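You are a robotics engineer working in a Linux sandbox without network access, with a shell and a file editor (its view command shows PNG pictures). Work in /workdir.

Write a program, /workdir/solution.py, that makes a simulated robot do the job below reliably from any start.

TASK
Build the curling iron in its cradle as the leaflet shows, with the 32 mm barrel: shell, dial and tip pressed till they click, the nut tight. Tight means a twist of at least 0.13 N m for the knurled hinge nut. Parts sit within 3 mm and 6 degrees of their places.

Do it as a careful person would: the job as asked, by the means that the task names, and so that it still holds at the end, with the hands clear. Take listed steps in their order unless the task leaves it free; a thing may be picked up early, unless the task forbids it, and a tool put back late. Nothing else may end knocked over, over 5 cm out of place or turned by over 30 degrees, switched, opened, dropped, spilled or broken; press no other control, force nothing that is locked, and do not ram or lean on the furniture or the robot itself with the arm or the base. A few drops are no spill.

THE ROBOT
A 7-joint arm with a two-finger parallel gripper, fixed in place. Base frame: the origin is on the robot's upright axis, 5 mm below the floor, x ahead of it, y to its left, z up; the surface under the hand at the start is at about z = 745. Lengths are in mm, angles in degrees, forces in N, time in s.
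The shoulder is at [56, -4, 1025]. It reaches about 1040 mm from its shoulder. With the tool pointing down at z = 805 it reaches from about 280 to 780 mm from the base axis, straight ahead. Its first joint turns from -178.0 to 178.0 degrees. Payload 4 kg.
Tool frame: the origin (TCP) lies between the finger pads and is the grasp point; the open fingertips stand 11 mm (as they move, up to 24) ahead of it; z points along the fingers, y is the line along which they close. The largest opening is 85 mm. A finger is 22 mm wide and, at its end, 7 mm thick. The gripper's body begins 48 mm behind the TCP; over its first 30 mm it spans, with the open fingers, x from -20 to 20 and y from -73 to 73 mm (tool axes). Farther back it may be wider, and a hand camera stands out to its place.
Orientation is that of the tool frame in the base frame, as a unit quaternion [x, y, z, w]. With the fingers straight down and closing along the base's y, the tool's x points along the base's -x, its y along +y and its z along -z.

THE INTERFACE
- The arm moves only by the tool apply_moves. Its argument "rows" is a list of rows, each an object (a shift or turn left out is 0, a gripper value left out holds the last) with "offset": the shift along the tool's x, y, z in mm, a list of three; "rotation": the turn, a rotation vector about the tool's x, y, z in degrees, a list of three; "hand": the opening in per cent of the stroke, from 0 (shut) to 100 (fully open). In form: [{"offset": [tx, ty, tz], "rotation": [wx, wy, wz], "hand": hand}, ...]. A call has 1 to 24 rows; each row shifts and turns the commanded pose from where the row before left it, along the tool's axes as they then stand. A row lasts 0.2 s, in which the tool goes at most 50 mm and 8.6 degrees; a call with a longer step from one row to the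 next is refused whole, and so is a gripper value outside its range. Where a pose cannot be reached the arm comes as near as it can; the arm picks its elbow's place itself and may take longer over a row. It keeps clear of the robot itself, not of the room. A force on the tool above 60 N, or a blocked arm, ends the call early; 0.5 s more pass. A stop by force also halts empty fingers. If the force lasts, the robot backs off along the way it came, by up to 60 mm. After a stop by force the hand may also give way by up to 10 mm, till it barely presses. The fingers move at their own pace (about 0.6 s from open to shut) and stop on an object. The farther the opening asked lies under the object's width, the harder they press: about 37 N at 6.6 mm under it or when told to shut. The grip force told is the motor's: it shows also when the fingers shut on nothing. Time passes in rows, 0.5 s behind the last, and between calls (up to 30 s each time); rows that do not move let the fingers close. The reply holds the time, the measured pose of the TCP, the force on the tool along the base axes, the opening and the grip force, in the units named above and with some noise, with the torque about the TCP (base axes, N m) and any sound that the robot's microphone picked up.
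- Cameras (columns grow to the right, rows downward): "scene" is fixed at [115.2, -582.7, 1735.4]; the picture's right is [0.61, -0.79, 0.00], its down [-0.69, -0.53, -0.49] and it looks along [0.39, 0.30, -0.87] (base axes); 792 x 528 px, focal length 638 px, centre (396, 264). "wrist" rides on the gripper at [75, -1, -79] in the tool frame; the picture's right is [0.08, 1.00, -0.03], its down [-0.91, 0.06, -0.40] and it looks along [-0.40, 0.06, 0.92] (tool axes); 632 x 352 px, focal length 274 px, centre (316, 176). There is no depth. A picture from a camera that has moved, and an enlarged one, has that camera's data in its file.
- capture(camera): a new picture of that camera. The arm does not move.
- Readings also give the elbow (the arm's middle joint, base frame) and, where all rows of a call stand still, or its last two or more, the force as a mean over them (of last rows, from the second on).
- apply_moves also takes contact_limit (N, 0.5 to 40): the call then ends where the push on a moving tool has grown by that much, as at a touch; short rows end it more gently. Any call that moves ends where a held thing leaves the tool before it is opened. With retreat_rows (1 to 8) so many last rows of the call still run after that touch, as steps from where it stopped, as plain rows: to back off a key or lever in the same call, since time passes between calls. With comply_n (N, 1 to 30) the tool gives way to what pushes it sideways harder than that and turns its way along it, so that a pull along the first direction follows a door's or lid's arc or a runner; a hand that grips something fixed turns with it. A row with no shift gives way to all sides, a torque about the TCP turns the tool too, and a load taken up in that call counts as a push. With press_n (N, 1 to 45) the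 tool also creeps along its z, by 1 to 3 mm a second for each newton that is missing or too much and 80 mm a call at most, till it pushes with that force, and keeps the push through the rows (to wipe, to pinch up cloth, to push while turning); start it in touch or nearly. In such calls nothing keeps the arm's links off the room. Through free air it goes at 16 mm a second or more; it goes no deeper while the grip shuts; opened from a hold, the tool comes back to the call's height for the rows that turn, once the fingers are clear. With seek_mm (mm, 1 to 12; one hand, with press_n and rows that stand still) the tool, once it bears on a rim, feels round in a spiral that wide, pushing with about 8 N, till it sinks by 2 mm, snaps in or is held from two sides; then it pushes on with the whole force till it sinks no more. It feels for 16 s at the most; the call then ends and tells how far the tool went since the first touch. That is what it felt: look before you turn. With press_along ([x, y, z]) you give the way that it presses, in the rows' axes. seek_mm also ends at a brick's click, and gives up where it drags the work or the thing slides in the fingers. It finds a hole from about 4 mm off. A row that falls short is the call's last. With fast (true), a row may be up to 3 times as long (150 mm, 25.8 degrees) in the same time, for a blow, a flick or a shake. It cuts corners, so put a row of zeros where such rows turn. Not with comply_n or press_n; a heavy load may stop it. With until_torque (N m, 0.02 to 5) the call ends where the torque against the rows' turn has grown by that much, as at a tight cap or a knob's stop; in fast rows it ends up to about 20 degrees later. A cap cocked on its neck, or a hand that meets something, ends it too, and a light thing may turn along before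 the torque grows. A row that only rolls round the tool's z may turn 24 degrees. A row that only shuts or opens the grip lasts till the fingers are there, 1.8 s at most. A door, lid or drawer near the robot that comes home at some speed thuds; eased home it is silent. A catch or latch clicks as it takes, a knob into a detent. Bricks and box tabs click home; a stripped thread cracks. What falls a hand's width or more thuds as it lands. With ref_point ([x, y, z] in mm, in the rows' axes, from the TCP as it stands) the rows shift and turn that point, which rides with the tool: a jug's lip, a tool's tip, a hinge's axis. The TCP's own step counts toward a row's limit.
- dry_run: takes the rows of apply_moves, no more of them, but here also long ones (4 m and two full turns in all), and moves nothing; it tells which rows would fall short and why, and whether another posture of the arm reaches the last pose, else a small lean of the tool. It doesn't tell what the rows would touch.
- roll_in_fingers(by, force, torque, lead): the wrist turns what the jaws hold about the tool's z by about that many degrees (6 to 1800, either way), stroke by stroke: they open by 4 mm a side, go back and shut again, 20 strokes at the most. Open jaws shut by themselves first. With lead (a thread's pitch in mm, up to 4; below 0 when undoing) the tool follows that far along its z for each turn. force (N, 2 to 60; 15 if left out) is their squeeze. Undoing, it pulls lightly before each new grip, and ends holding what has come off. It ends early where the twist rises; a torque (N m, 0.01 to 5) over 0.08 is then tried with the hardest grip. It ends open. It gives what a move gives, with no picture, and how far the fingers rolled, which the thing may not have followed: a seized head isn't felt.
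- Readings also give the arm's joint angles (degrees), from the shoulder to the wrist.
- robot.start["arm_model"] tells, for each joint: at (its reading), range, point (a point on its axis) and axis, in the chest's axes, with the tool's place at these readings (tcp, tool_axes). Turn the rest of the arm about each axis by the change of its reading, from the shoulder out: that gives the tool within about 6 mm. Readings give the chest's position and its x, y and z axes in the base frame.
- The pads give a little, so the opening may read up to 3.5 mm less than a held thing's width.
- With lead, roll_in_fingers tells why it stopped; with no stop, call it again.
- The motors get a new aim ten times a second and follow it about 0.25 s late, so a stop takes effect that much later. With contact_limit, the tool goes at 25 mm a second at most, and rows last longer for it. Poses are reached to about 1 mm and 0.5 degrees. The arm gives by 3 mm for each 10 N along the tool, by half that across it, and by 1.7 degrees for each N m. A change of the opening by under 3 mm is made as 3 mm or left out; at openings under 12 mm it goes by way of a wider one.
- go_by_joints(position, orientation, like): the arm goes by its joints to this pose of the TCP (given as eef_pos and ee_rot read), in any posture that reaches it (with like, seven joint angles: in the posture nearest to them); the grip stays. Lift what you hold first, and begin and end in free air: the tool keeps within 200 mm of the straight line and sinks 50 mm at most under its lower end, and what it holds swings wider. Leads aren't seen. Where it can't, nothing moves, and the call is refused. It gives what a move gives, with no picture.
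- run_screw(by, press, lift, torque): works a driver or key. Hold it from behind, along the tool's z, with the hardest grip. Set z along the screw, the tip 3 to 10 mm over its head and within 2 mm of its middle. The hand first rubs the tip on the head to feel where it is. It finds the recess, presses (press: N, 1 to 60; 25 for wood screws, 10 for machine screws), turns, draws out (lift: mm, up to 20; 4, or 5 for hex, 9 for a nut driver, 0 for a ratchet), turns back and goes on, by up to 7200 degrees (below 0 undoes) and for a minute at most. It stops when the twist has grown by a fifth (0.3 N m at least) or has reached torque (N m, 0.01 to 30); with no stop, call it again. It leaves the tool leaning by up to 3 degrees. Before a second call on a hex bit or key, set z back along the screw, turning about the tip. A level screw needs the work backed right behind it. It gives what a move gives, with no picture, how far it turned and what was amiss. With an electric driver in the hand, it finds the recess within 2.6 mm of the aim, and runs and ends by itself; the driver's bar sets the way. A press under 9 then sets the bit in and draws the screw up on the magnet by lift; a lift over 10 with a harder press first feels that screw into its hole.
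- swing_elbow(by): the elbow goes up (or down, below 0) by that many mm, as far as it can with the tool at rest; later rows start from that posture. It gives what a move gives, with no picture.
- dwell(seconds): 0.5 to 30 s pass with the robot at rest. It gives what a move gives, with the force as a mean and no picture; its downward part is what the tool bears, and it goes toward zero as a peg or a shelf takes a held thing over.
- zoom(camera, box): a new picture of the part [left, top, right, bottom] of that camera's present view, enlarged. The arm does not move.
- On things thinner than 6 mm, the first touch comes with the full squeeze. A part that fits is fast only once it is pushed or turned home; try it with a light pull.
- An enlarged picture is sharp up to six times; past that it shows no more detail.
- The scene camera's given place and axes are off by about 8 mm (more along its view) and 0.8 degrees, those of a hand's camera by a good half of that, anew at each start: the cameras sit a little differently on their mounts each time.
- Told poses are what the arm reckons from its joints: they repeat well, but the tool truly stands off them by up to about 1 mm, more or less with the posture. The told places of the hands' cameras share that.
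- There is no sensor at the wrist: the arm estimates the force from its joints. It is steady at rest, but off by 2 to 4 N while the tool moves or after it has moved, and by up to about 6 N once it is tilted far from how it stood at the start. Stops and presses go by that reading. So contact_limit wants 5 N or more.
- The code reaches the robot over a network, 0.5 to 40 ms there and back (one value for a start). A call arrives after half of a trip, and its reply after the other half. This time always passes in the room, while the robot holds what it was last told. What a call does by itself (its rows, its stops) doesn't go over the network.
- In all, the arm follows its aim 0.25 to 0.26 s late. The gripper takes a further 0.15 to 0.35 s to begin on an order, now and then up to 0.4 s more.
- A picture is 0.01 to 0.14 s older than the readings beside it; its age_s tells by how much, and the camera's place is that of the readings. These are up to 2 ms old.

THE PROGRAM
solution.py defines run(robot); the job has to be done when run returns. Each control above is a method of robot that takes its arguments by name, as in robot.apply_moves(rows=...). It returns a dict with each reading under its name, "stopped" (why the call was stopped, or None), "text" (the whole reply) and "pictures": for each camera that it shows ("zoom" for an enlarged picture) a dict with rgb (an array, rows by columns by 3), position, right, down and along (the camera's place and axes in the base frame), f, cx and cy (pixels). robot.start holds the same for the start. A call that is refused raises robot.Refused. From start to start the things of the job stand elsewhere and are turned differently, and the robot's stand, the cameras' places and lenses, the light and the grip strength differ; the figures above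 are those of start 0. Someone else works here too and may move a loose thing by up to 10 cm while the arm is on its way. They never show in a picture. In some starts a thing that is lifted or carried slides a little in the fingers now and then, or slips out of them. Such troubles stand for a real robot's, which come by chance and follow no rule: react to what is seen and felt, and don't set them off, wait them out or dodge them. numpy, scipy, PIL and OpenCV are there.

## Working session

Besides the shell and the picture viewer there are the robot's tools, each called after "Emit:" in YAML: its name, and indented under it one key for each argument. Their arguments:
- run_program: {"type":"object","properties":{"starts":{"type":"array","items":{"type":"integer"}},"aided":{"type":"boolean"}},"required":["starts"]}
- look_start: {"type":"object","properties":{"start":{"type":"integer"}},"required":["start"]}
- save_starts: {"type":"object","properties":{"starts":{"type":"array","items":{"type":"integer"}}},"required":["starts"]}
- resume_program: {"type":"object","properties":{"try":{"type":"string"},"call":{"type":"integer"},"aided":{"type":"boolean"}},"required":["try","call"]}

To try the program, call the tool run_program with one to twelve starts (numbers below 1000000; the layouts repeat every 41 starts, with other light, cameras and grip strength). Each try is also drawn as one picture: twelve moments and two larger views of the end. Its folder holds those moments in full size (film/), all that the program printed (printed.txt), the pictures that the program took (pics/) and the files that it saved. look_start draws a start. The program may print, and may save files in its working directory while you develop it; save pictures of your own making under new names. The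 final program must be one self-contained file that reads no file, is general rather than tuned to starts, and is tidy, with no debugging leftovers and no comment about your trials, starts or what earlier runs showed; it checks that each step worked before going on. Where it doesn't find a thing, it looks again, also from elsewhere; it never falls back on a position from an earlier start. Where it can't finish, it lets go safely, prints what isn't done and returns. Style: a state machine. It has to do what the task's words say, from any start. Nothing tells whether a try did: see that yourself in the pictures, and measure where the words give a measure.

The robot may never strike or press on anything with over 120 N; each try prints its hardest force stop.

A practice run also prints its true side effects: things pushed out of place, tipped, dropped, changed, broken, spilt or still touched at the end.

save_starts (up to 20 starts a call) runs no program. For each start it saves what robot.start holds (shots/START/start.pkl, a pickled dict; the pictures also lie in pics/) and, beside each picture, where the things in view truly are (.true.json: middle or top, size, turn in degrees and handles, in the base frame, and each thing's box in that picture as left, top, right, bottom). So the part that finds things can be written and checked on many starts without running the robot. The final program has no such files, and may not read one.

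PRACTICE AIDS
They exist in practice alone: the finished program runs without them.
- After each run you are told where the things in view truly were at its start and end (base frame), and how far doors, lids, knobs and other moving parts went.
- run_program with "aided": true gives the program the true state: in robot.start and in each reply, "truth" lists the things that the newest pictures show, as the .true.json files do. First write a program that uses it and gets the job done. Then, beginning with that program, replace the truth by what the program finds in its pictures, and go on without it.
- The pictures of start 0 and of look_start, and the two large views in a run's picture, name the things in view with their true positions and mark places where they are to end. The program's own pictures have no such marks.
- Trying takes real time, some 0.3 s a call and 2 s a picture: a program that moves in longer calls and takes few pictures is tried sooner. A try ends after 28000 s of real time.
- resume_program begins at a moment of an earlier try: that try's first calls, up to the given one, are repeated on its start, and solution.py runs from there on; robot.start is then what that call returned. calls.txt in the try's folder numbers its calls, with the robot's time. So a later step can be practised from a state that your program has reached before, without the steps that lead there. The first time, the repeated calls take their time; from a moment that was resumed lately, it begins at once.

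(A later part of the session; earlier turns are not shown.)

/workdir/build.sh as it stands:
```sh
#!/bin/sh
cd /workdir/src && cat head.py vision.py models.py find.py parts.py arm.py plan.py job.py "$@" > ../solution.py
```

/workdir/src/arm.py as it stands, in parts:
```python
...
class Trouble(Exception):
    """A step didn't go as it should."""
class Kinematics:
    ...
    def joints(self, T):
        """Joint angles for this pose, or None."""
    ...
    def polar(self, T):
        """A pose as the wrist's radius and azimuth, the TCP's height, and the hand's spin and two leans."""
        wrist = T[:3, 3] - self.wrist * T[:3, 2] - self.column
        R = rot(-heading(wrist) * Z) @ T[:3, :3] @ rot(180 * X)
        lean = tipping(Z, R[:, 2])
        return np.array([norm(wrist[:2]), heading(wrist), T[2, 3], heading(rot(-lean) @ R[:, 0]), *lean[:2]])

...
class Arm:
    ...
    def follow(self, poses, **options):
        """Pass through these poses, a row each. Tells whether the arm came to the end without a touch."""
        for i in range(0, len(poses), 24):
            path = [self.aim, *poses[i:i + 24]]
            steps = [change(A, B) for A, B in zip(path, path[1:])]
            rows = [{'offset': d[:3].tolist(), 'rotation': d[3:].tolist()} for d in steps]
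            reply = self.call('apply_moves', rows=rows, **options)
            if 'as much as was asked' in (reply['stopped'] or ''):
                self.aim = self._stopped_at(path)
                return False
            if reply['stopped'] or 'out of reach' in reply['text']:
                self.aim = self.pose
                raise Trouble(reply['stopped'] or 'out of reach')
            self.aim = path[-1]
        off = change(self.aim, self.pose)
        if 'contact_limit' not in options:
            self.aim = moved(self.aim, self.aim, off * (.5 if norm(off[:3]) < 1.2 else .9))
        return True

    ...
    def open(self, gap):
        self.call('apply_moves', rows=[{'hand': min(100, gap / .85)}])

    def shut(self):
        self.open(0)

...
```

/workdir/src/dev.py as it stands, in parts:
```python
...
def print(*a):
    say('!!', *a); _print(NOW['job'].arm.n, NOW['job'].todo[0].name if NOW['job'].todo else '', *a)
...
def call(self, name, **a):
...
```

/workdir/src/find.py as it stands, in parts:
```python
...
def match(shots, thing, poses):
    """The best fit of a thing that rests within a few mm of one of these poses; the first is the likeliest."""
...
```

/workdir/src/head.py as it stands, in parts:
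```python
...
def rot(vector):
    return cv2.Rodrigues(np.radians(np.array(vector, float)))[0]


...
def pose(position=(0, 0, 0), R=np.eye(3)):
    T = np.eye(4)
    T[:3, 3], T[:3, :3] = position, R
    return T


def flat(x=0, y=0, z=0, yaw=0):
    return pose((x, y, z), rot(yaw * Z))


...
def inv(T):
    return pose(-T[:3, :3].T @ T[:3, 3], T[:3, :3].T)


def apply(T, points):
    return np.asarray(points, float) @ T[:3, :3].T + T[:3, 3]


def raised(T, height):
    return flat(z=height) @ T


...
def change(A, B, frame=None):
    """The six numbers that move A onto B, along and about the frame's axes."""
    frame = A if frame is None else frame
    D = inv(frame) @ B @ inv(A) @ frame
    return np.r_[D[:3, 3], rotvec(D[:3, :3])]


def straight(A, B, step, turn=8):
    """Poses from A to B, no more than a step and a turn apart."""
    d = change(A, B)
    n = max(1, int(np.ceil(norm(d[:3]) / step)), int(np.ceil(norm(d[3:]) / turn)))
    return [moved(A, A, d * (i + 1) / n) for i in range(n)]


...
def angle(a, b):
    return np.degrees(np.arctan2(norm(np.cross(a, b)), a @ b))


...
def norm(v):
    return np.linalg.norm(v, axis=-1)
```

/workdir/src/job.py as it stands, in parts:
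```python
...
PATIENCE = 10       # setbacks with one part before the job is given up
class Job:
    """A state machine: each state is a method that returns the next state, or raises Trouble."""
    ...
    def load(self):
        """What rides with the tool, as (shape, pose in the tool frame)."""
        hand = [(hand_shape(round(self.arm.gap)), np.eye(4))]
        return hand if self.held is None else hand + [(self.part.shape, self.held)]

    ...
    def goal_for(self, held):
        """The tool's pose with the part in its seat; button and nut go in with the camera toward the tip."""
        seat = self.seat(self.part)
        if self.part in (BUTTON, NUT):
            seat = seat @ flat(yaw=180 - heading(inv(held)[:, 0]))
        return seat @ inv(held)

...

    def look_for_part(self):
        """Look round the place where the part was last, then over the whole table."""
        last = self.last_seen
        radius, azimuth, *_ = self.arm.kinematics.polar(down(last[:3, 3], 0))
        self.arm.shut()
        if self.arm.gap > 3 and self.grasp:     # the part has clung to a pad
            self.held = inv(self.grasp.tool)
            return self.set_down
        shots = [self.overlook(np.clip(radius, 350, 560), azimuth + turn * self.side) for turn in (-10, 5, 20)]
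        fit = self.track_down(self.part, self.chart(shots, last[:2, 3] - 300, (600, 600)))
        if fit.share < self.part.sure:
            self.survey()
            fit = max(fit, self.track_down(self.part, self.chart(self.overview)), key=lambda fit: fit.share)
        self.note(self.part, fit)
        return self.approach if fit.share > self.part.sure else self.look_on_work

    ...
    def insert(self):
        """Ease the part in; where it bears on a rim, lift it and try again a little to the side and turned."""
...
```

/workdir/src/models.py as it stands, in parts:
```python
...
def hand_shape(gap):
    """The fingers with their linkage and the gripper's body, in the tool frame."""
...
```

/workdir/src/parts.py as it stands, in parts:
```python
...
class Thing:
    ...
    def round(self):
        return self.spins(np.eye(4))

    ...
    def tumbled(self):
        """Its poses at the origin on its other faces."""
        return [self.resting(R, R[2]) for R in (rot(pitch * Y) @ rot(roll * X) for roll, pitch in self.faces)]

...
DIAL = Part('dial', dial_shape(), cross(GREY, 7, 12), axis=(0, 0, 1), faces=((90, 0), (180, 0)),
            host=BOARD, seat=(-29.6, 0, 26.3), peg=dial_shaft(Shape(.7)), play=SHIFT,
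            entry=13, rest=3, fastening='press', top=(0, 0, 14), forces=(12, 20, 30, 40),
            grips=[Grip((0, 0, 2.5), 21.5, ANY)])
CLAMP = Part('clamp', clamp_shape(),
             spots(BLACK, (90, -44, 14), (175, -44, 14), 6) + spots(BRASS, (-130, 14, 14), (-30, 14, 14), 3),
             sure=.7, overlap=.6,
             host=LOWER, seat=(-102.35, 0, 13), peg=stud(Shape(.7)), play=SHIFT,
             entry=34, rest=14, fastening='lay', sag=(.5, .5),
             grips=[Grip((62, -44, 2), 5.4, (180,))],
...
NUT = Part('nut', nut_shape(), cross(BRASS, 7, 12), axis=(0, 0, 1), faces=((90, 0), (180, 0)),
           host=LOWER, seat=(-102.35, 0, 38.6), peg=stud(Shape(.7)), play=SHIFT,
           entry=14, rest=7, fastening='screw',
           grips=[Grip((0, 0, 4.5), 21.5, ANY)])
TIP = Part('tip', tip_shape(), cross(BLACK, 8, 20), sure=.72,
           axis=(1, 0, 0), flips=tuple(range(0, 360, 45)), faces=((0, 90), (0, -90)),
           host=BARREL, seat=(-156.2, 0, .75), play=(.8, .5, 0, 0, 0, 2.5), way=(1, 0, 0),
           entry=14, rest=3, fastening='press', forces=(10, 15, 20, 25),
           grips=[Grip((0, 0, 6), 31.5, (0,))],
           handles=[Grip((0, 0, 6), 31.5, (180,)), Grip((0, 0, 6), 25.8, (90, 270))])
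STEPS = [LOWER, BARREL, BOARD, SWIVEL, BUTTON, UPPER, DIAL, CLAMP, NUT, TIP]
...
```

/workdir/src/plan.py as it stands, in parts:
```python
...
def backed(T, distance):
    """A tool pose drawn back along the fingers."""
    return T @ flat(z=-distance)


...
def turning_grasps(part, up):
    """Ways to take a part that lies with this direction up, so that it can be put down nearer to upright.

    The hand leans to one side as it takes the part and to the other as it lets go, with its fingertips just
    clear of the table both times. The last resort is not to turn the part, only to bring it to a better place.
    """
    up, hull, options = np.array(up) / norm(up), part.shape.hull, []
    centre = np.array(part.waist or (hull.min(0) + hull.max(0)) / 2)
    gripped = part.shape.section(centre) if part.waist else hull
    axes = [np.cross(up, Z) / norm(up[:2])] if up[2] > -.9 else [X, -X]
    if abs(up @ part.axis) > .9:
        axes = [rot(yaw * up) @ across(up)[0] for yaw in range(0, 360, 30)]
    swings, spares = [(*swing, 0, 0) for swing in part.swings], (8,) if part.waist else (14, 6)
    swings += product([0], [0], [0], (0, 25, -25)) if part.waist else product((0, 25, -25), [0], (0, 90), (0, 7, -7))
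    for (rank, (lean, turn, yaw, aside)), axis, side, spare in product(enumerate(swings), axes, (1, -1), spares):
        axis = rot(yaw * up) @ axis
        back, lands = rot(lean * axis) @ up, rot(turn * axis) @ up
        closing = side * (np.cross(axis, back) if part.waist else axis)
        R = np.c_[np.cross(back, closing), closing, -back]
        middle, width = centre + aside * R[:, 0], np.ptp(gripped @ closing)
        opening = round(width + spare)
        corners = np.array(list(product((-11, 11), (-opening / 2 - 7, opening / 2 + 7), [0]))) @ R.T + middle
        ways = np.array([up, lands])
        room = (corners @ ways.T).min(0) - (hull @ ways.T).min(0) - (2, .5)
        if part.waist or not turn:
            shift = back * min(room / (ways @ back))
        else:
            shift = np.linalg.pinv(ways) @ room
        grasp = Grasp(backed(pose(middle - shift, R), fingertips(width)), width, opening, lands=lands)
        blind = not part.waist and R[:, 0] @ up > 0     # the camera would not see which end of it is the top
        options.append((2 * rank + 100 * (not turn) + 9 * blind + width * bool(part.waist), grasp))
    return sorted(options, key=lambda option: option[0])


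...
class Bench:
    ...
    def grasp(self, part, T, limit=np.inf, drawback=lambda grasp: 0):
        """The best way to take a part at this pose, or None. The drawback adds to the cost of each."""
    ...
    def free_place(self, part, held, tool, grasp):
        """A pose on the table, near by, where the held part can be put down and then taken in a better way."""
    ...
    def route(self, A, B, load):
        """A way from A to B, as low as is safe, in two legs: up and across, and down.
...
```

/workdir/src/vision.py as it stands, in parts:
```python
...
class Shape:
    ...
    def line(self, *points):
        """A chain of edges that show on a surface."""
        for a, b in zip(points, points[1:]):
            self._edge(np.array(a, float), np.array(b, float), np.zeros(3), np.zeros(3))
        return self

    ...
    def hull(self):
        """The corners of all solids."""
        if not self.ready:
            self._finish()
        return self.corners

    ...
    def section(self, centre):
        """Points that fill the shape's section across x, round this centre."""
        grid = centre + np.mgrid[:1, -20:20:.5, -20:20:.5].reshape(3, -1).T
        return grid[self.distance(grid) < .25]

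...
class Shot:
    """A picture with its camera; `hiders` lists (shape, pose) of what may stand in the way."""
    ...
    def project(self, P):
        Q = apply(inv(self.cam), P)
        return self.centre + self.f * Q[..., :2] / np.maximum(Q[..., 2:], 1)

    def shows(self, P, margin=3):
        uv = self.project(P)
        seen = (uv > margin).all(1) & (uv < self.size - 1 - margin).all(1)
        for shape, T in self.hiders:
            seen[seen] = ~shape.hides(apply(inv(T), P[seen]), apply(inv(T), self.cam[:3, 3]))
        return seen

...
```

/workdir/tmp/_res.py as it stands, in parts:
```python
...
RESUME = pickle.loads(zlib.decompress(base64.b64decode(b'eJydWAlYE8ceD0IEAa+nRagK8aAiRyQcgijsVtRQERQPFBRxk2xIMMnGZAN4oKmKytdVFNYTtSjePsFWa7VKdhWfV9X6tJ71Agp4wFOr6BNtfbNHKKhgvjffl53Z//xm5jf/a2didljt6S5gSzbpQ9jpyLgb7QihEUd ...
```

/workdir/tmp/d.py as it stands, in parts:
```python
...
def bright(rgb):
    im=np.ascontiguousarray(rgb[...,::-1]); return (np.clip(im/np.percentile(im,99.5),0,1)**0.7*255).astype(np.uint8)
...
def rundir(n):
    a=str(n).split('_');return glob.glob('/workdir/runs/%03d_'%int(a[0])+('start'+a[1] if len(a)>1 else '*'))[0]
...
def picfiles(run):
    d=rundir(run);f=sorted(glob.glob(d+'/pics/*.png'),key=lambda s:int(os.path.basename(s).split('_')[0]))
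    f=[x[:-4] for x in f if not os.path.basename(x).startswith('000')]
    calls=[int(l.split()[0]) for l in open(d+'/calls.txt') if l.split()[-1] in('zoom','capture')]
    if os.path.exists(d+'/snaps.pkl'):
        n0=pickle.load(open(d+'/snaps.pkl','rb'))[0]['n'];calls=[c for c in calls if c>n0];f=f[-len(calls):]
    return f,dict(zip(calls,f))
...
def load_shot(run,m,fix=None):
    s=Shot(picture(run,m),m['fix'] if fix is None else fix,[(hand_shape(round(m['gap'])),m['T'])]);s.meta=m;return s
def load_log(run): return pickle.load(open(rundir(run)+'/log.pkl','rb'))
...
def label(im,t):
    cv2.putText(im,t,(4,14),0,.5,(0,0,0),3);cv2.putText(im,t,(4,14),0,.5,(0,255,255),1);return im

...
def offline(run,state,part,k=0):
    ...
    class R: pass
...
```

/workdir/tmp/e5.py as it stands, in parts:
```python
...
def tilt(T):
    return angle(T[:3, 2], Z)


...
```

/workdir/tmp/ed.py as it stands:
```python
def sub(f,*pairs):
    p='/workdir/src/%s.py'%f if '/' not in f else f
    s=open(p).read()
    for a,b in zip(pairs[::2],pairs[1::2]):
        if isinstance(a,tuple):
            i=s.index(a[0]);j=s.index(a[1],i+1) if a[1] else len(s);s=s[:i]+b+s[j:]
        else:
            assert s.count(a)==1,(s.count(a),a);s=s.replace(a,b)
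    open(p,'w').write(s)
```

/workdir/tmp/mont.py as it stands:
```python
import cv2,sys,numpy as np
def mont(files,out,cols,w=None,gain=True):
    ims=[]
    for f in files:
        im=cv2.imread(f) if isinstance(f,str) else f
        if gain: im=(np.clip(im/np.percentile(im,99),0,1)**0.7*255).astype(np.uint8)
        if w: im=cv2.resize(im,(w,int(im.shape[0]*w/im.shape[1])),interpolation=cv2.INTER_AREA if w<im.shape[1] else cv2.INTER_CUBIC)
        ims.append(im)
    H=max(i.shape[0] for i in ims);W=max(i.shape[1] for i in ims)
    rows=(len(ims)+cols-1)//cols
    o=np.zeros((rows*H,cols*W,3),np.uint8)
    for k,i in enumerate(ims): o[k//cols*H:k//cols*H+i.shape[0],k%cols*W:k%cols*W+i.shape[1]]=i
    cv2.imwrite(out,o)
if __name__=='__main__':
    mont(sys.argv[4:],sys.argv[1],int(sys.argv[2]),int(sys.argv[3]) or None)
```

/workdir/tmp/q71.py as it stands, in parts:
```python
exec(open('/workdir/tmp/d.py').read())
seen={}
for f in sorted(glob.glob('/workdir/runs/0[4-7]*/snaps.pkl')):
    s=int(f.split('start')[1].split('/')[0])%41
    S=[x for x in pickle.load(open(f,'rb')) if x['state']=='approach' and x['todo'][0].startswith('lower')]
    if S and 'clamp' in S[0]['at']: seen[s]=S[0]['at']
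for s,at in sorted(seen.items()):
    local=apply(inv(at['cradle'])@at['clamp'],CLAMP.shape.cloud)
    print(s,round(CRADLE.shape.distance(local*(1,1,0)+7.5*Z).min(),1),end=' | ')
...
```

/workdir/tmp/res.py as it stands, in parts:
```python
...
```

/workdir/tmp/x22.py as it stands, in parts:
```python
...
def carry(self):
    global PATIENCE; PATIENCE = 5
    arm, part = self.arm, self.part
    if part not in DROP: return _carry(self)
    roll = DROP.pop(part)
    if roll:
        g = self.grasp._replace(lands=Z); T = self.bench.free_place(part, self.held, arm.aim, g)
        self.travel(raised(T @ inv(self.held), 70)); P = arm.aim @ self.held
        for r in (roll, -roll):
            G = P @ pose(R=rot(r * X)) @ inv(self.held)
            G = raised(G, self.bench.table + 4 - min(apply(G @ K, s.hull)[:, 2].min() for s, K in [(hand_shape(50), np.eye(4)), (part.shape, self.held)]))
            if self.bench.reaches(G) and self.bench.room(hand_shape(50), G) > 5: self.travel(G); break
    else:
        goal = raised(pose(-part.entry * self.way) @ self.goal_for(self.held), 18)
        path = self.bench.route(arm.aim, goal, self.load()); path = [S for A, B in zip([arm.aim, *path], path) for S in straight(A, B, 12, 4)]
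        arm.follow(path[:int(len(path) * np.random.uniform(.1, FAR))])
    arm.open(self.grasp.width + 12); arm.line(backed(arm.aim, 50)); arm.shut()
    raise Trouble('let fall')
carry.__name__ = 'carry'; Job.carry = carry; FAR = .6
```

```bash
cd /workdir && cat > tmp/x24.py <<'E'

# practice only: let parts fall on their way, to exercise the recovery
DROP = {p for p in STEPS if np.random.default_rng().random() < (.75 if p in (DIAL, CLAMP, NUT, TIP) else .35)}
_carry = Job.carry
def carry(self):
    global PATIENCE; PATIENCE = 5
    arm, part = self.arm, self.part
    if part not in DROP: return _carry(self)
    DROP.discard(part)
    goal = raised(pose(-part.entry * self.way) @ self.goal_for(self.held), 18)
    path = self.bench.route(arm.aim, goal, self.load())[0]
    path = [arm.aim] + [S for A, B in zip([arm.aim, *path], path) for S in straight(A, B, 22, 8)]
    k = min(len(path) - 1, int(np.random.default_rng().choice([4, 6, 7, 8, 9, 10, 16])))
    rows = [{'offset': d[:3].tolist(), 'rotation': d[3:].tolist()} for d in (change(A, B) for A, B in zip(path, path[1:k + 1]))]
    rows[max(0, k - 3)]['hand'] = (self.grasp.width + 10) / .85
    arm.call('apply_moves', rows=rows); arm.aim = arm.pose
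    arm.line(backed(arm.aim, 40)); arm.shut()
    raise Trouble('let fall')
carry.__name__ = 'carry'; Job.carry = carry
E
./build.sh dev.py ../tmp/x24.py
```

```text
(no output)
```

Emit:
run_program:
  starts: [0,1,2,3,4,5,6,7,8,9,10,11]
  aided: true

```text
start 0: the program ran to its end; ended at 1682 s after 1188 calls; force stops 0; side effects: none; picture: runs/083_start0/film.png
truly, at the start (base frame, mm): lower handle shell middle [649.0, -542.0, 769.0], turned -119.0 degrees; medium barrel middle [582.0, 131.0, 761.0], turned 78.0 degrees; control board middle [417.0, -504.0, 763.0], turned -121.0 degrees; cord swivel middle [647.0, -274.0, 754.0], turned 130.0 degrees; power button middle [549.0, -446.0, 754.0], turned 54.0 degrees; iron clamp middle [392.0, -220.0, 758.0], turned -77.0 degrees; upper handle shell middle [498.0, -545.0, 753.0], turned -114.0 degrees; heat dial middle [640.0, 15.0, 752.0], turned 147.0 degrees; knurled hinge nut middle [487.0, 310.0, 752.0], turned 162.0 degrees; cool tip middle [453.0, 186.0, 760.0], turned -147.0 degrees; thin barrel middle [526.0, 175.0, 760.0], turned 82.0 degrees
truly, at the end (base frame, mm): lower handle shell middle [582.0, -242.0, 786.0], turned -98.0 degrees; medium barrel middle [603.0, -100.0, 779.0], turned -161.0 degrees; cord swivel middle [568.0, -340.0, 778.0], turned -98.0 degrees; power button middle [577.0, -285.0, 791.0], turned 83.0 degrees; iron clamp middle [575.0, -174.0, 788.0], turned -98.0 degrees; upper handle shell middle [580.0, -256.0, 787.0], turned -98.0 degrees; heat dial middle [585.0, -226.0, 803.0], turned -98.0 degrees; knurled hinge nut middle [595.0, -155.0, 808.0], turned -128.0 degrees
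255 board carry: let fall
327 swivel carry: let fall
782 upper shell carry: let fall
891 dial carry: let fall
985 clamp carry: let fall
1188  The curling iron is built.
cpu 218

start 1: the program ran to its end; ended at 1358 s after 989 calls; force stops 0; side effects: none; picture: runs/083_start1/film.png
truly, at the start (base frame, mm): lower handle shell middle [555.0, -524.0, 765.0], turned 100.0 degrees; medium barrel middle [517.0, 282.0, 757.0], turned 91.0 degrees; control board middle [397.0, -456.0, 758.0], turned 124.0 degrees; cord swivel middle [324.0, -371.0, 749.0], turned -83.0 degrees; power button middle [399.0, 121.0, 750.0], turned -108.0 degrees; iron clamp middle [377.0, -111.0, 754.0], turned 107.0 degrees; upper handle shell middle [725.0, -413.0, 749.0], turned -129.0 degrees; heat dial middle [377.0, 191.0, 747.0], turned -119.0 degrees; knurled hinge nut middle [444.0, -369.0, 747.0], turned 62.0 degrees; cool tip middle [341.0, 275.0, 756.0], turned -139.0 degrees
truly, at the end (base frame, mm): lower handle shell middle [542.0, -158.0, 782.0], turned -93.0 degrees; medium barrel middle [548.0, -15.0, 775.0], turned -108.0 degrees; cord swivel middle [538.0, -256.0, 774.0], turned -93.0 degrees; iron clamp middle [528.0, -91.0, 784.0], turned -93.0 degrees; upper handle shell middle [541.0, -172.0, 783.0], turned -93.0 degrees; heat dial middle [543.0, -142.0, 799.0], turned -92.0 degrees; knurled hinge nut middle [546.0, -71.0, 803.0], turned 171.0 degrees; cool tip middle [553.0, 85.0, 774.0], turned 177.0 degrees; leaflet middle [752.0, -81.0, 873.0], turned -90.0 degrees
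146 lower shell carry: let fall
172 lower shell approach: the lower shell is no longer where it was
317 board carry: let fall
669 clamp carry: let fall
744 nut approach: the nut is no longer where it was
835 tip carry: let fall
989  The curling iron is built.
cpu 103

start 2: the program ran to its end; ended at 1462 s after 1258 calls; force stops 0; side effects: none; picture: runs/083_start2/film.png
truly, at the start (base frame, mm): lower handle shell middle [357.0, -253.0, 763.0], turned -27.0 degrees; medium barrel middle [485.0, 352.0, 755.0], turned 91.0 degrees; control board middle [376.0, -341.0, 756.0], turned -44.0 degrees; cord swivel middle [512.0, -389.0, 747.0], turned -114.0 degrees; power button middle [462.0, 499.0, 748.0], turned -158.0 degrees; iron clamp middle [307.0, 35.0, 752.0], turned -85.0 degrees; upper handle shell middle [376.0, -559.0, 747.0], turned -157.0 degrees; heat dial middle [439.0, 143.0, 745.0], turned -97.0 degrees; knurled hinge nut middle [588.0, -192.0, 745.0], turned -18.0 degrees; cool tip middle [348.0, 448.0, 754.0], turned -143.0 degrees
truly, at the end (base frame, mm): lower handle shell middle [526.0, -83.0, 780.0], turned -93.0 degrees; medium barrel middle [535.0, 61.0, 773.0], turned -95.0 degrees; cord swivel middle [522.0, -182.0, 772.0], turned -93.0 degrees; power button middle [525.0, -126.0, 785.0], turned -72.0 degrees; iron clamp middle [345.0, 8.0, 750.0], turned -105.0 degrees; upper handle shell middle [526.0, -97.0, 781.0], turned -93.0 degrees; heat dial middle [528.0, -67.0, 797.0], turned -92.0 degrees; knurled hinge nut middle [588.0, -192.0, 745.0], turned -18.0 degrees; cool tip middle [348.0, 448.0, 754.0], turned -143.0 degrees; leaflet middle [758.0, -151.0, 871.0], turned -82.0 degrees
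149 lower shell carry: let fall
396 button carry: let fall
695 clamp carry: let fall
833 clamp approach: the clamp cannot be reached
974 clamp approach: the clamp cannot be reached
1110 clamp approach: the clamp cannot be reached
1257 clamp approach: the clamp cannot be reached
1258 clamp Not done: clamp, nut, tip.
cpu 206

start 3: the program ran to its end; ended at 1353 s after 1008 calls; force stops 0; side effects: none; picture: runs/083_start3/film.png
truly, at the start (base frame, mm): lower handle shell middle [355.0, -708.0, 757.0], turned -11.0 degrees; medium barrel middle [636.0, -7.0, 749.0], turned 49.0 degrees; control board middle [318.0, -511.0, 750.0], turned -2.0 degrees; cord swivel middle [415.0, -104.0, 741.0], turned -51.0 degrees; power button middle [136.0, -463.0, 742.0], turned 93.0 degrees; iron clamp middle [290.0, -321.0, 746.0], turned -112.0 degrees; upper handle shell middle [463.0, -563.0, 741.0], turned -149.0 degrees; heat dial middle [274.0, -211.0, 739.0], turned -101.0 degrees; knurled hinge nut middle [235.0, -502.0, 739.0], turned -24.0 degrees; cool tip middle [577.0, 169.0, 748.0], turned 156.0 degrees
truly, at the end (base frame, mm): lower handle shell middle [457.0, -375.0, 774.0], turned -123.0 degrees; medium barrel middle [535.0, -255.0, 766.0], turned 153.0 degrees; cord swivel middle [403.0, -459.0, 766.0], turned -123.0 degrees; power button middle [434.0, -412.0, 778.0], turned 104.0 degrees; iron clamp middle [479.0, -310.0, 776.0], turned -124.0 degrees; upper handle shell middle [449.0, -387.0, 775.0], turned -123.0 degrees; heat dial middle [466.0, -362.0, 790.0], turned -124.0 degrees; knurled hinge nut middle [505.0, -301.0, 795.0], turned 19.0 degrees; cool tip middle [590.0, -171.0, 766.0], turned -34.0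 degrees
155 lower shell carry: let fall
408 button carry: let fall
567 dial carry: let fall
645 clamp carry: let fall
724 nut approach: the nut is no longer where it was
836 tip carry: let fall
1008  The curling iron is built.
cpu 110

start 4: the program ran to its end; ended at 1411 s after 1243 calls; force stops 0; side effects: none; picture: runs/083_start4/film.png
truly, at the start (base frame, mm): lower handle shell middle [323.0, -603.0, 763.0], turned -107.0 degrees; medium barrel middle [516.0, -159.0, 755.0], turned 48.0 degrees; control board middle [190.0, -719.0, 756.0], turned 68.0 degrees; cord swivel middle [125.0, -641.0, 747.0], turned -130.0 degrees; power button middle [499.0, 23.0, 748.0], turned 180.0 degrees; iron clamp middle [164.0, -348.0, 752.0], turned 55.0 degrees; upper handle shell middle [226.0, -796.0, 747.0], turned -117.0 degrees; heat dial middle [86.0, -689.0, 746.0], turned -33.0 degrees; knurled hinge nut middle [237.0, -361.0, 746.0], turned 161.0 degrees; cool tip middle [362.0, -68.0, 754.0], turned 176.0 degrees
truly, at the end (base frame, mm): lower handle shell middle [294.0, -488.0, 780.0], turned -130.0 degrees; medium barrel middle [387.0, -379.0, 773.0], turned -132.0 degrees; control board middle [286.0, -498.0, 781.0], turned -131.0 degrees; cord swivel middle [230.0, -563.0, 772.0], turned -130.0 degrees; power button middle [266.0, -521.0, 785.0], turned 168.0 degrees; iron clamp middle [209.0, -399.0, 750.0], turned 32.0 degrees; upper handle shell middle [284.0, -499.0, 781.0], turned -131.0 degrees; heat dial middle [305.0, -475.0, 797.0], turned -130.0 degrees; knurled hinge nut middle [237.0, -368.0, 746.0], turned 168.0 degrees; cool tip middle [362.0, -68.0, 754.0], turned 176.0 degrees; thin barrel middle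 [420.0, -111.0, 753.0], turned 40.0 degrees
307 swivel carry: let fall
395 button carry: let fall
613 dial carry: let fall
731 clamp carry: let fall
869 clamp look_on_work: the clamp is not in sight
991 clamp approach: the clamp cannot be reached
1111 clamp look_on_work: the clamp is not in sight
1241 clamp look_on_work: the clamp is not in sight
1243 clamp Not done: clamp, nut, tip.
cpu 192

start 5: the program ran to its end; ended at 1500 s after 1292 calls; force stops 0; side effects: none; picture: runs/083_start5/film.png
truly, at the start (base frame, mm): lower handle shell middle [279.0, -845.0, 769.0], turned 38.0 degrees; medium barrel middle [534.0, -82.0, 762.0], turned 61.0 degrees; control board middle [110.0, -596.0, 763.0], turned -124.0 degrees; cord swivel middle [-12.0, -763.0, 754.0], turned 26.0 degrees; power button middle [383.0, -101.0, 754.0], turned -63.0 degrees; iron clamp middle [237.0, -378.0, 758.0], turned 76.0 degrees; upper handle shell middle [176.0, -684.0, 753.0], turned -165.0 degrees; heat dial middle [21.0, -549.0, 752.0], turned -152.0 degrees; knurled hinge nut middle [370.0, -194.0, 752.0], turned -9.0 degrees; cool tip middle [351.0, -5.0, 760.0], turned 169.0 degrees
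truly, at the end (base frame, mm): lower handle shell middle [349.0, -457.0, 786.0], turned -122.0 degrees; medium barrel middle [425.0, -334.0, 779.0], turned -122.0 degrees; cord swivel middle [296.0, -541.0, 778.0], turned -122.0 degrees; power button middle [326.0, -495.0, 791.0], turned 1.0 degrees; iron clamp middle [285.0, -394.0, 759.0], turned 51.0 degrees; upper handle shell middle [341.0, -469.0, 788.0], turned -122.0 degrees; heat dial middle [357.0, -444.0, 803.0], turned -122.0 degrees; knurled hinge nut middle [370.0, -194.0, 752.0], turned -9.0 degrees; cool tip middle [351.0, -5.0, 760.0], turned 169.0 degrees; leaflet middle [641.0, -498.0, 878.0], turned -129.0 degrees
150 lower shell approach: the lower shell is no longer where it was
284 board carry: let fall
502 upper shell carry: let fall
597 dial carry: let fall
761 clamp carry: let fall
902 clamp look_on_work: the clamp is not in sight
1027 clamp approach: the clamp cannot be reached
1158 clamp look_on_work: the clamp is not in sight
1290 clamp approach: the clamp cannot be reached
1292 clamp Not done: clamp, nut, tip.
cpu 212

start 6: the program ran to its end; ended at 1309 s after 1140 calls; force stops 0; side effects: none; picture: runs/083_start6/film.png
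truly, at the start (base frame, mm): lower handle shell middle [532.0, -698.0, 764.0], turned 114.0 degrees; medium barrel middle [534.0, 119.0, 756.0], turned 85.0 degrees; control board middle [281.0, -638.0, 757.0], turned -119.0 degrees; cord swivel middle [368.0, -529.0, 748.0], turned 135.0 degrees; power button middle [462.0, -595.0, 749.0], turned -21.0 degrees; iron clamp middle [295.0, -104.0, 753.0], turned -83.0 degrees; upper handle shell middle [271.0, -378.0, 748.0], turned 70.0 degrees; heat dial middle [357.0, 84.0, 747.0], turned 56.0 degrees; knurled hinge nut middle [368.0, 286.0, 747.0], turned 33.0 degrees; cool tip middle [446.0, 271.0, 755.0], turned 167.0 degrees; leaflet middle [646.0, -366.0, 872.0], turned -118.0 degrees; thin barrel middle [439.0, 68.0, 754.0], turned 103.0 degrees; thick barrel middle [621.0, 38.0, 759.0], turned 46.0 degrees
truly, at the end (base frame, mm): lower handle shell middle [458.0, -296.0, 781.0], turned -105.0 degrees; medium barrel middle [495.0, -156.0, 774.0], turned -104.0 degrees; cord swivel middle [433.0, -391.0, 773.0], turned -105.0 degrees; power button middle [447.0, -337.0, 786.0], turned -125.0 degrees; iron clamp middle [367.0, -164.0, 751.0], turned -146.0 degrees; upper handle shell middle [455.0, -309.0, 782.0], turned -105.0 degrees; heat dial middle [462.0, -279.0, 798.0], turned -105.0 degrees; knurled hinge nut middle [368.0, 286.0, 747.0], turned 33.0 degrees; cool tip middle [446.0, 271.0, 755.0], turned 167.0 degrees; leaflet middle [646.0, -366.0, 872.0], turned -118.0 degrees; thin barrel middle [439.0, 68.0, 754.0], turned 103.0 degrees
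486 dial carry: let fall
597 clamp carry: let fall
723 clamp look_on_work: the clamp is not in sight
856 clamp approach: the clamp cannot be reached
990 clamp look_on_work: the clamp is not in sight
1137 clamp approach: the clamp is no longer where it was
1140 clamp Not done: clamp, nut, tip.
cpu 175

start 7: the program ran to its end; ended at 2270 s after 1727 calls; force stops 0; side effects: none; picture: runs/083_start7/film.png
truly, at the start (base frame, mm): lower handle shell middle [498.0, -455.0, 756.0], turned -116.0 degrees; medium barrel middle [534.0, -136.0, 748.0], turned 66.0 degrees; control board middle [49.0, -570.0, 750.0], turned -164.0 degrees; cord swivel middle [55.0, -672.0, 741.0], turned 9.0 degrees; power button middle [110.0, -628.0, 741.0], turned -98.0 degrees; iron clamp middle [219.0, -394.0, 745.0], turned 96.0 degrees; upper handle shell middle [303.0, -738.0, 740.0], turned -109.0 degrees; heat dial middle [334.0, -176.0, 739.0], turned -16.0 degrees; knurled hinge nut middle [349.0, -77.0, 739.0], turned -116.0 degrees; cool tip middle [434.0, 11.0, 747.0], turned -173.0 degrees; thick barrel middle [609.0, -231.0, 751.0], turned 43.0 degrees; thin barrel middle [508.0, -32.0, 747.0], turned 33.0 degrees; leaflet middle [642.0, -520.0, 865.0], turned -123.0 degrees
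truly, at the end (base frame, mm): lower handle shell middle [351.0, -475.0, 773.0], turned -125.0 degrees; medium barrel middle [433.0, -357.0, 766.0], turned 149.0 degrees; cord swivel middle [295.0, -557.0, 765.0], turned -124.0 degrees; power button middle [327.0, -512.0, 778.0], turned -79.0 degrees; iron clamp middle [375.0, -411.0, 775.0], turned -125.0 degrees; upper handle shell middle [343.0, -487.0, 775.0], turned -124.0 degrees; heat dial middle [361.0, -462.0, 790.0], turned -125.0 degrees; knurled hinge nut middle [401.0, -403.0, 795.0], turned 83.0 degrees; cool tip middle [489.0, -275.0, 766.0], turned -109.0 degrees
190 32 mm barrel carry: let fall
438 32 mm barrel approach: the 32 mm barrel is no longer where it was
905 board carry: let fall
1022 swivel carry: let fall
1109 button carry: let fall
1290 upper shell carry: let fall
1379 dial carry: let fall
1506 nut carry: let fall
1727  The curling iron is built.
cpu 422

start 8: the program ran to its end; ended at 1890 s after 1372 calls; force stops 0; side effects: none; picture: runs/083_start8/film.png
truly, at the start (base frame, mm): lower handle shell middle [291.0, -833.0, 765.0], turned 175.0 degrees; medium barrel middle [652.0, -142.0, 757.0], turned 47.0 degrees; control board middle [148.0, -510.0, 758.0], turned -142.0 degrees; cord swivel middle [116.0, -711.0, 749.0], turned -92.0 degrees; power button middle [409.0, -134.0, 750.0], turned -87.0 degrees; iron clamp middle [300.0, -317.0, 754.0], turned 49.0 degrees; upper handle shell middle [387.0, -647.0, 749.0], turned -131.0 degrees; heat dial middle [469.0, -40.0, 747.0], turned 109.0 degrees; knurled hinge nut middle [94.0, -630.0, 747.0], turned 97.0 degrees; cool tip middle [717.0, 22.0, 756.0], turned 149.0 degrees
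truly, at the end (base frame, mm): lower handle shell middle [428.0, -465.0, 782.0], turned -128.0 degrees; medium barrel middle [517.0, -353.0, 775.0], turned 159.0 degrees; cord swivel middle [367.0, -543.0, 774.0], turned -128.0 degrees; iron clamp middle [456.0, -403.0, 784.0], turned -129.0 degrees; upper handle shell middle [419.0, -476.0, 783.0], turned -128.0 degrees; heat dial middle [438.0, -453.0, 799.0], turned -128.0 degrees; knurled hinge nut middle [482.0, -396.0, 803.0], turned 145.0 degrees; cool tip middle [578.0, -274.0, 774.0], turned -38.0 degrees
149 lower shell approach: the lower shell is no longer where it was
238 32 mm barrel carry: let fall
788 dial carry: let fall
866 clamp approach: the clamp is no longer where it was
906 clamp carry: let fall
998 nut carry: let fall
1088 tip carry: let fall
1372  The curling iron is built.
cpu 222

start 9: the program ran to its end; ended at 1405 s after 1016 calls; force stops 0; side effects: none; picture: runs/083_start9/film.png
truly, at the start (base frame, mm): lower handle shell middle [709.0, -463.0, 757.0], turned -71.0 degrees; medium barrel middle [631.0, 194.0, 749.0], turned 71.0 degrees; control board middle [321.0, -497.0, 750.0], turned -113.0 degrees; cord swivel middle [491.0, -129.0, 741.0], turned 41.0 degrees; power button middle [453.0, -303.0, 742.0], turned 65.0 degrees; iron clamp middle [399.0, -141.0, 746.0], turned -104.0 degrees; upper handle shell middle [468.0, -517.0, 741.0], turned 62.0 degrees; heat dial middle [688.0, 0.0, 739.0], turned 163.0 degrees; knurled hinge nut middle [314.0, -339.0, 739.0], turned 96.0 degrees; cool tip middle [526.0, 311.0, 748.0], turned -164.0 degrees; leaflet middle [847.0, -129.0, 865.0], turned -113.0 degrees; thin barrel middle [518.0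, 188.0, 747.0], turned 42.0 degrees
truly, at the end (base frame, mm): lower handle shell middle [567.0, -233.0, 774.0], turned -105.0 degrees; medium barrel middle [603.0, -94.0, 767.0], turned 167.0 degrees; cord swivel middle [542.0, -329.0, 766.0], turned -105.0 degrees; iron clamp middle [568.0, -165.0, 776.0], turned -105.0 degrees; upper handle shell middle [564.0, -247.0, 775.0], turned -105.0 degrees; heat dial middle [572.0, -218.0, 791.0], turned -105.0 degrees; knurled hinge nut middle [590.0, -148.0, 795.0], turned 179.0 degrees; cool tip middle [629.0, 2.0, 766.0], turned -15.0 degrees
258 board carry: let fall
522 dial carry: let fall
653 clamp carry: let fall
682 clamp approach: the clamp is no longer where it was
772 nut carry: let fall
861 tip carry: let fall
1016  The curling iron is built.
cpu 102

start 10: the program ran to its end; ended at 1766 s after 1297 calls; force stops 0; side effects: none; picture: runs/083_start10/film.png
truly, at the start (base frame, mm): lower handle shell middle [504.0, -723.0, 769.0], turned 10.0 degrees; medium barrel middle [722.0, -58.0, 761.0], turned 58.0 degrees; control board middle [296.0, -523.0, 762.0], turned 142.0 degrees; cord swivel middle [510.0, -168.0, 753.0], turned -135.0 degrees; power button middle [356.0, -607.0, 754.0], turned -118.0 degrees; iron clamp middle [359.0, -348.0, 758.0], turned -134.0 degrees; upper handle shell middle [305.0, -673.0, 753.0], turned 141.0 degrees; heat dial middle [499.0, -70.0, 751.0], turned 83.0 degrees; knurled hinge nut middle [433.0, -578.0, 751.0], turned 44.0 degrees; cool tip middle [650.0, 142.0, 760.0], turned 145.0 degrees
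truly, at the end (base frame, mm): lower handle shell middle [528.0, -410.0, 786.0], turned -125.0 degrees; medium barrel middle [611.0, -293.0, 779.0], turned 146.0 degrees; cord swivel middle [471.0, -491.0, 778.0], turned -126.0 degrees; iron clamp middle [553.0, -346.0, 788.0], turned -126.0 degrees; upper handle shell middle [520.0, -422.0, 787.0], turned -126.0 degrees; heat dial middle [537.0, -398.0, 803.0], turned -125.0 degrees; knurled hinge nut middle [579.0, -339.0, 807.0], turned -76.0 degrees; cool tip middle [669.0, -211.0, 778.0], turned -35.0 degrees
247 board carry: let fall
510 dial carry: let fall
728 clamp carry: let fall
824 nut carry: let fall
1002 tip carry: let fall
1297  The curling iron is built.
cpu 131

start 11: the program ran to its end; ended at 1665 s after 1249 calls; force stops 0; side effects: none; picture: runs/083_start11/film.png
truly, at the start (base frame, mm): lower handle shell middle [691.0, -428.0, 762.0], turned -137.0 degrees; medium barrel middle [492.0, 262.0, 754.0], turned 89.0 degrees; control board middle [355.0, -567.0, 755.0], turned -108.0 degrees; cord swivel middle [664.0, -241.0, 746.0], turned -23.0 degrees; power button middle [328.0, 130.0, 747.0], turned 104.0 degrees; iron clamp middle [380.0, -172.0, 751.0], turned 90.0 degrees; upper handle shell middle [498.0, -458.0, 746.0], turned -43.0 degrees; heat dial middle [353.0, 29.0, 744.0], turned -87.0 degrees; knurled hinge nut middle [424.0, -336.0, 744.0], turned -102.0 degrees; cool tip middle [315.0, 345.0, 753.0], turned -148.0 degrees
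truly, at the end (base frame, mm): lower handle shell middle [546.0, -135.0, 779.0], turned -87.0 degrees; medium barrel middle [537.0, 9.0, 772.0], turned -121.0 degrees; cord swivel middle [552.0, -234.0, 771.0], turned -86.0 degrees; iron clamp middle [525.0, -69.0, 781.0], turned -87.0 degrees; upper handle shell middle [546.0, -149.0, 780.0], turned -86.0 degrees; cool tip middle [532.0, 108.0, 771.0], turned 142.0 degrees; leaflet middle [801.0, -104.0, 870.0], turned -88.0 degrees
252 board carry: let fall
462 upper shell carry: the upper shell slid in the fingers
463 upper shell set_down: stopped in row 9: the held thing left the tool; the commanded pose is now the measured one
589 dial carry: let fall
612 dial approach: the dial is no longer where it was
915 clamp carry: let fall
1009 nut carry: let fall
1249  The curling iron is built.
cpu 117
```

```bash
cd /workdir; cat > tmp/q73.py <<'E'
exec(open('/workdir/tmp/d.py').read())
ims=[]
for run in sys.argv[1:]:
    L=load_log(run)
    tr=[t for e in L for t in e['truth'] or [] if 'clamp' in t['name']][-1];print(run,tr['centre'],tr['foot_top_z'],tr.get('size'))
    f,byc=picfiles(run);c0=[int(l.split()[0]) for l in open(rundir(run)+'/printed.txt') if 'clamp carry' in l][0]
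    best=[]
    for c,b in byc.items():
        if c0<c<c0+280 and b.endswith('wrist'):
            p=json.load(open(b+'.json'));p['rgb']=np.zeros((352,632,3),np.uint8);s=Shot(p)
            P=np.array(tr['centre'])+np.outer((-150,0,150),rot(tr['yaw']*Z)[:,0])
            if s.shows(P).all() and s.project(P)[1,1]<240: best.append((norm(s.cam[:3,3]-tr['centre']),c))
    c=min(best)[1];ims.append(label(bright(cv2.imread(byc[c]+'.png')[...,::-1]),run+' %d'%c))
mont(ims,'/workdir/tmp/a.png',2,gain=False)
E
python3 tmp/q73.py 083_2 083_4 083_5 083_6
```

```text
083_2 [345.0, 8.0, 750.0] [728.0, 772.0] [320.0, 72.0, 27.0]
083_4 [209.0, -399.0, 750.0] [729.0, 772.0] [320.0, 72.0, 27.0]
083_5 [285.0, -394.0, 759.0] [734.0, 785.0] [320.0, 72.0, 27.0]
083_6 [367.0, -164.0, 751.0] [730.0, 773.0] [320.0, 72.0, 27.0]
```

View /workdir/tmp/a.png

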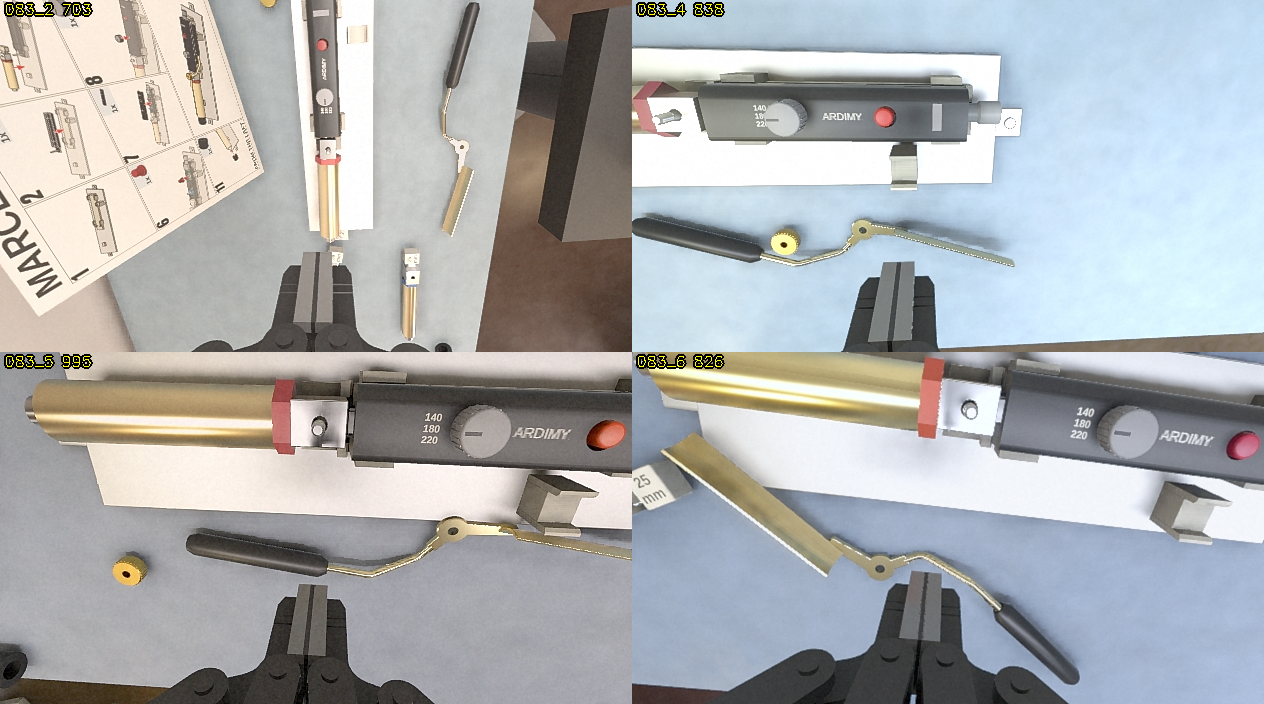

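```bash
cd /workdir && cat > tmp/e41.py <<'E'
import sys; sys.path.insert(0,'/workdir/tmp')
from ed import sub
sub('parts',"             sure=.7, overlap=.6,\n","             sure=.7, overlap=.6, faces=[(180, 3)],\n",
"waist=(100, -44, 8.5), swings=[(20, 42)])","waist=(62, -44, 8.5), swings=[(45, 120), (40, 115), (20, 42)])")
sub('plan',"""        options.append((2 * rank + 100 * (not turn) + 9 * blind + width * bool(part.waist), grasp))
""","""        if turn < angle(up, Z) + 55 and (turn < 90 or shift @ back > 2):
            options.append((2 * rank + 100 * (not turn) + 9 * blind + width * bool(part.waist), grasp))
""","upright = grasp.lands[2] > .5","upright = grasp.lands[2] > .4")
E
python3 tmp/e41.py; cat > tmp/q74.py <<'E'
exec(open('/workdir/tmp/d.py').read())
T=CLAMP.tumbled[0]
print(apply(T,[(13.6,-30.2,25.4),(177,-44,17),(10,0,25),(62,-44,8.5),(-137,8,20)])[:,2])
for c,g in turning_grasps(CLAMP,tuple(T[2,:3].round(2)))[:10]: print(round(c),round(g.width,1),g.opening,round(tilt(T@g.tool)),g.lands,apply(inv(g.tool),CLAMP.waist))
for run in ('083_2','083_4','083_5','083_6'):
    j=offline(run,'look_for_part','clamp');L=load_log(run);b=j.bench
    tr=[t for e in L for t in e['truth'] or [] if 'clamp' in t['name']][-1]
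    K=flat(*tr['centre'][:2],b.table,tr['yaw'])@T
    e=[e for e in L if e['name']=='clamp' and e['tag']=='locate' and e['part']=='clamp'][0]
    shots=[load_shot(run,m) for m in e['shots']];f=match(shots,CLAMP,[K]);print(run,'%.2f'%f.share,change(K,f.pose))
    g=b.grasp(CLAMP,f.pose)
    if g:
        G=f.pose@g.tool;print('  ',g.lands,j.arm.kinematics.polar(G))
        t=time.time();P=b.free_place(CLAMP,inv(g.tool),G,g);print('  ',j.arm.kinematics.polar(P@g.tool),j.arm.kinematics.joints(P@g.tool),apply(P@g.tool,hand_shape(13).hull)[:,2].min()-b.table,time.time()-t)
E
python3 tmp/q74.py
```

```text
[ 0.18  0.02  0.77 14.53 13.46]
6 5.6 14 135 [-0.05 -0.86  0.5 ] [-0.    0.   20.87]
6 5.6 14 135 [-0.05 -0.86  0.5 ] [ 0.    0.   20.87]
8 5.6 14 140 [-0.05 -0.91  0.42] [ 0.    0.   19.92]
8 5.6 14 140 [-0.05 -0.91  0.42] [ 0.   -0.   19.92]
9 5.4 13 160 [-0.05  0.67 -0.74] [ 0.   -0.   15.98]
9 5.4 13 160 [-0.05  0.67 -0.74] [-0.    0.   15.98]
9 5.4 13 160 [-0.05 -0.67 -0.74] [ 0.    0.   15.98]
9 5.4 13 160 [-0.05 -0.67 -0.74] [ 0.    0.   15.98]
111 5.0 13 180 [-0.05  0.   -1.  ] [ 0.    0.   11.84]
111 5.0 13 180 [-0.05  0.   -1.  ] [-0.    0.   11.84]
083_2 0.00 [-0.  0.  0. -0. -0.  0.]
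   [-0.05 -0.86  0.5 ] [535.66 -10.01 767.19  87.43   3.09  44.83]
   [ 310.57  -85.81  797.21 -166.48   72.06   20.28] [-95.96  69.4  -12.27 126.37 -74.76  59.16 -80.36] 14.935132120466392 1.45371675491333
083_4 0.90 [-0.67 -0.54  0.07 -0.02 -0.   -0.39]
083_5 0.69 [ 0.55 -1.5   0.05  0.04 -0.    0.84]
   [-0.05 -0.67 -0.74] [309.66 -62.44 774.28 -66.36   7.72 -18.42]Traceback (most recent call last):
  File "/workdir/tmp/q74.py", line 14, in <module>
    t=time.time();P=b.free_place(CLAMP,inv(g.tool),G,g);print('  ',j.arm.kinematics.polar(P@g.tool),j.arm.kinematics.joints(P@g.tool),apply(P@g.tool,hand_shape(13).hull)[:,2].min()-b.table,time.time()-t)
                    ~~~~~~~~~~~~^^^^^^^^^^^^^^^^^^^^^^^
  File "<string>", line 172, in free_place
Trouble: no free place on the table
```

```bash
cd /workdir && cat > tmp/e42.py <<'E'
import sys; sys.path.insert(0,'/workdir/tmp')
from ed import sub
sub('parts',"swings=[(45, 120), (40, 115), (20, 42)])","swings=[(45, 120), (40, 115)])")
sub('plan',"""    centre = np.array(part.waist or (hull.min(0) + hull.max(0)) / 2)
    gripped = part.shape.section(centre) if part.waist else hull
""","",
"""        middle, width = centre + aside * R[:, 0], np.ptp(gripped @ closing)
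        opening = round(width + spare)
""","""        middle = aside * R[:, 0] + (part.waist or (hull.min(0) + hull.max(0)) / 2)
        span = ((part.shape.section(middle) if part.waist else hull) - middle) @ closing
        width = np.ptp(span)
        middle, opening = middle + closing * (span.min() + width / 2), round(width + spare)
""",
"shift = back * min(room / (ways @ back))","shift = back * min(17, *room / (ways @ back))",
"""    swings += product([0], [0], [0], (0, 25, -25)) if part.waist else product((0, 25, -25), [0], (0, 90), (0, 7, -7))
""","""    if part.waist:
        swings += product([0], [0], [0], (0, 28, -28, 45, -45))
    else:
        swings += product((0, 25, -25), [0], (0, 90), (0, 7, -7))
""")
E
python3 tmp/e42.py; python3 tmp/q74.py; python3 tmp/q71.py | tail -15 | sed 's/np.float64//g' | sed -n '1p;3p;5p;6p;9p;11p'; for r in 2 4 5 6; do python3 tmp/res.py 083_$r look_for_part clamp; done;  python3 tmp/res.py 083_2 look_for_part clamp
```

```text
[ 0.18  0.02  0.77 14.53 13.46]
6 5.6 14 135 [-0.05 -0.86  0.5 ] [-0.    0.   20.87]
6 5.6 14 135 [-0.05 -0.86  0.5 ] [ 0.    0.   20.87]
8 5.6 14 140 [-0.05 -0.91  0.42] [ 0.    0.   19.92]
8 5.6 14 140 [-0.05 -0.91  0.42] [ 0.   -0.   19.92]
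109 5.0 13 180 [-0.05  0.   -1.  ] [ 0.    0.   11.84]
109 5.0 13 180 [-0.05  0.   -1.  ] [-0.    0.   11.84]
109 5.0 13 180 [-0.05  0.   -1.  ] [-0.    0.   11.84]
109 5.0 13 180 [-0.05  0.   -1.  ] [ 0.    0.   11.84]
111 5.5 13 180 [-0.05  0.   -1.  ] [-27.93   5.23  11.84]
111 5.5 13 180 [-0.05  0.   -1.  ] [-27.93   5.23  11.84]
083_2 0.00 [-0.  0.  0. -0. -0.  0.]
   [-0.05 -0.86  0.5 ] [535.66 -10.01 767.19  87.43   3.09  44.83]
   [ 310.57  -85.81  797.21 -166.48   72.06   20.28] [-95.96  69.4  -12.27 126.37 -74.76  59.16 -80.36] 14.935132120466392 1.5312960147857666
083_4 0.90 [-0.67 -0.54  0.07 -0.02 -0.   -0.39]
   [-0.05  0.   -1.  ] [388.87 -58.2  763.61  90.59  -0.14  -0.  ]
   [344.58 -75.17 763.69 127.55   0.    -0.  ] [-75.54  34.91  -0.19 125.81   0.34  19.28 127.43] 1.5261644837139556 0.40876126289367676
083_5 0.69 [ 0.55 -1.5   0.05  0.04 -0.    0.84]
   [-0.05  0.   -1.  ] [414.22 -56.39 771.1  106.55  -0.13  -0.04]
   [402.71 -77.64 771.12 141.86   0.    -0.  ] [-77.96  37.48  -0.17 114.69   0.21  27.83 141.84] 1.6999999999999318 1.0259475708007812
083_6 0.90 [ 3.52  0.27 -0.19 -0.02  0.   -0.45]
   [-0.05 -0.86  0.5 ] [582.14 -43.43 769.81  80.31   8.63  44.1 ]
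   [ 272.45 -107.96  799.83 -177.86   74.64    5.65] [-119.74   71.54  -13.8   132.82  -90.72   59.52  -67.93] 14.935132120466392 1.6527156829833984
lower shell 90 [(17, (17.0), 25, 180, 45), (31, (29.4), 37, 155, 20), (121, (17.0), 25, 180, 90), (123, (17.0), 25, 180, 90)]
lower shell 115 [(19, (17.1), 25, 155, 45), (29, (29.3), 37, 180, 70), (133, (29.3), 37, 180, 115), (135, (29.3), 37, 180, 115)]
lower shell 170 [(35, (35.5), 43, 180, 134), (35, (35.5), 43, 180, 134), (40, (38.0), 46, 155, 110), (40, (38.0), 46, 155, 110)]
upper shell 90 [(17, (17.0), 25, 180, 45), (119, (17.0), 25, 180, 90), (121, (17.0), 25, 180, 90), (123, (17.0), 25, 180, 90)]
board 100 [(21, (19.1), 27, 170, 45), (22, (22.2), 30, 180, 55), (116, (5.6), 14, 180, 100), (118, (5.6), 14, 180, 100)]
32 mm barrel 60 [(32, (31.9), 40, 160, 18), (133, (31.4), 39, 180, 60), (135, (31.4), 39, 180, 60), (137, (31.4), 39, 180, 60)]
083_start2 696
083_start4 732
083_start5 762
083_start6 598
083_start2 696
```

```bash
cd /workdir && python3 - <<'E'
import sys; sys.path.insert(0,'/workdir/tmp')
from ed import sub
sub('plan',"            options.append((2 * rank + 100 * (not turn) + 9 * blind + width * bool(part.waist), grasp))",
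"            options.append((2 * rank + 9 * blind + (width * bool(part.waist) if turn else 100), grasp))")
E
cat > tmp/x25.py <<'E'

_np = Job.next_part
def next_part(self):
    done = self.part; _np(self)
    if done.name == RESUME['todo'][0]: self.approach = lambda: None; self.set_dial = lambda: None
Job.next_part = next_part
E
python3 tmp/res.py 083_2 look_for_part clamp tmp/x25.py
```

```text
083_start2 696
```

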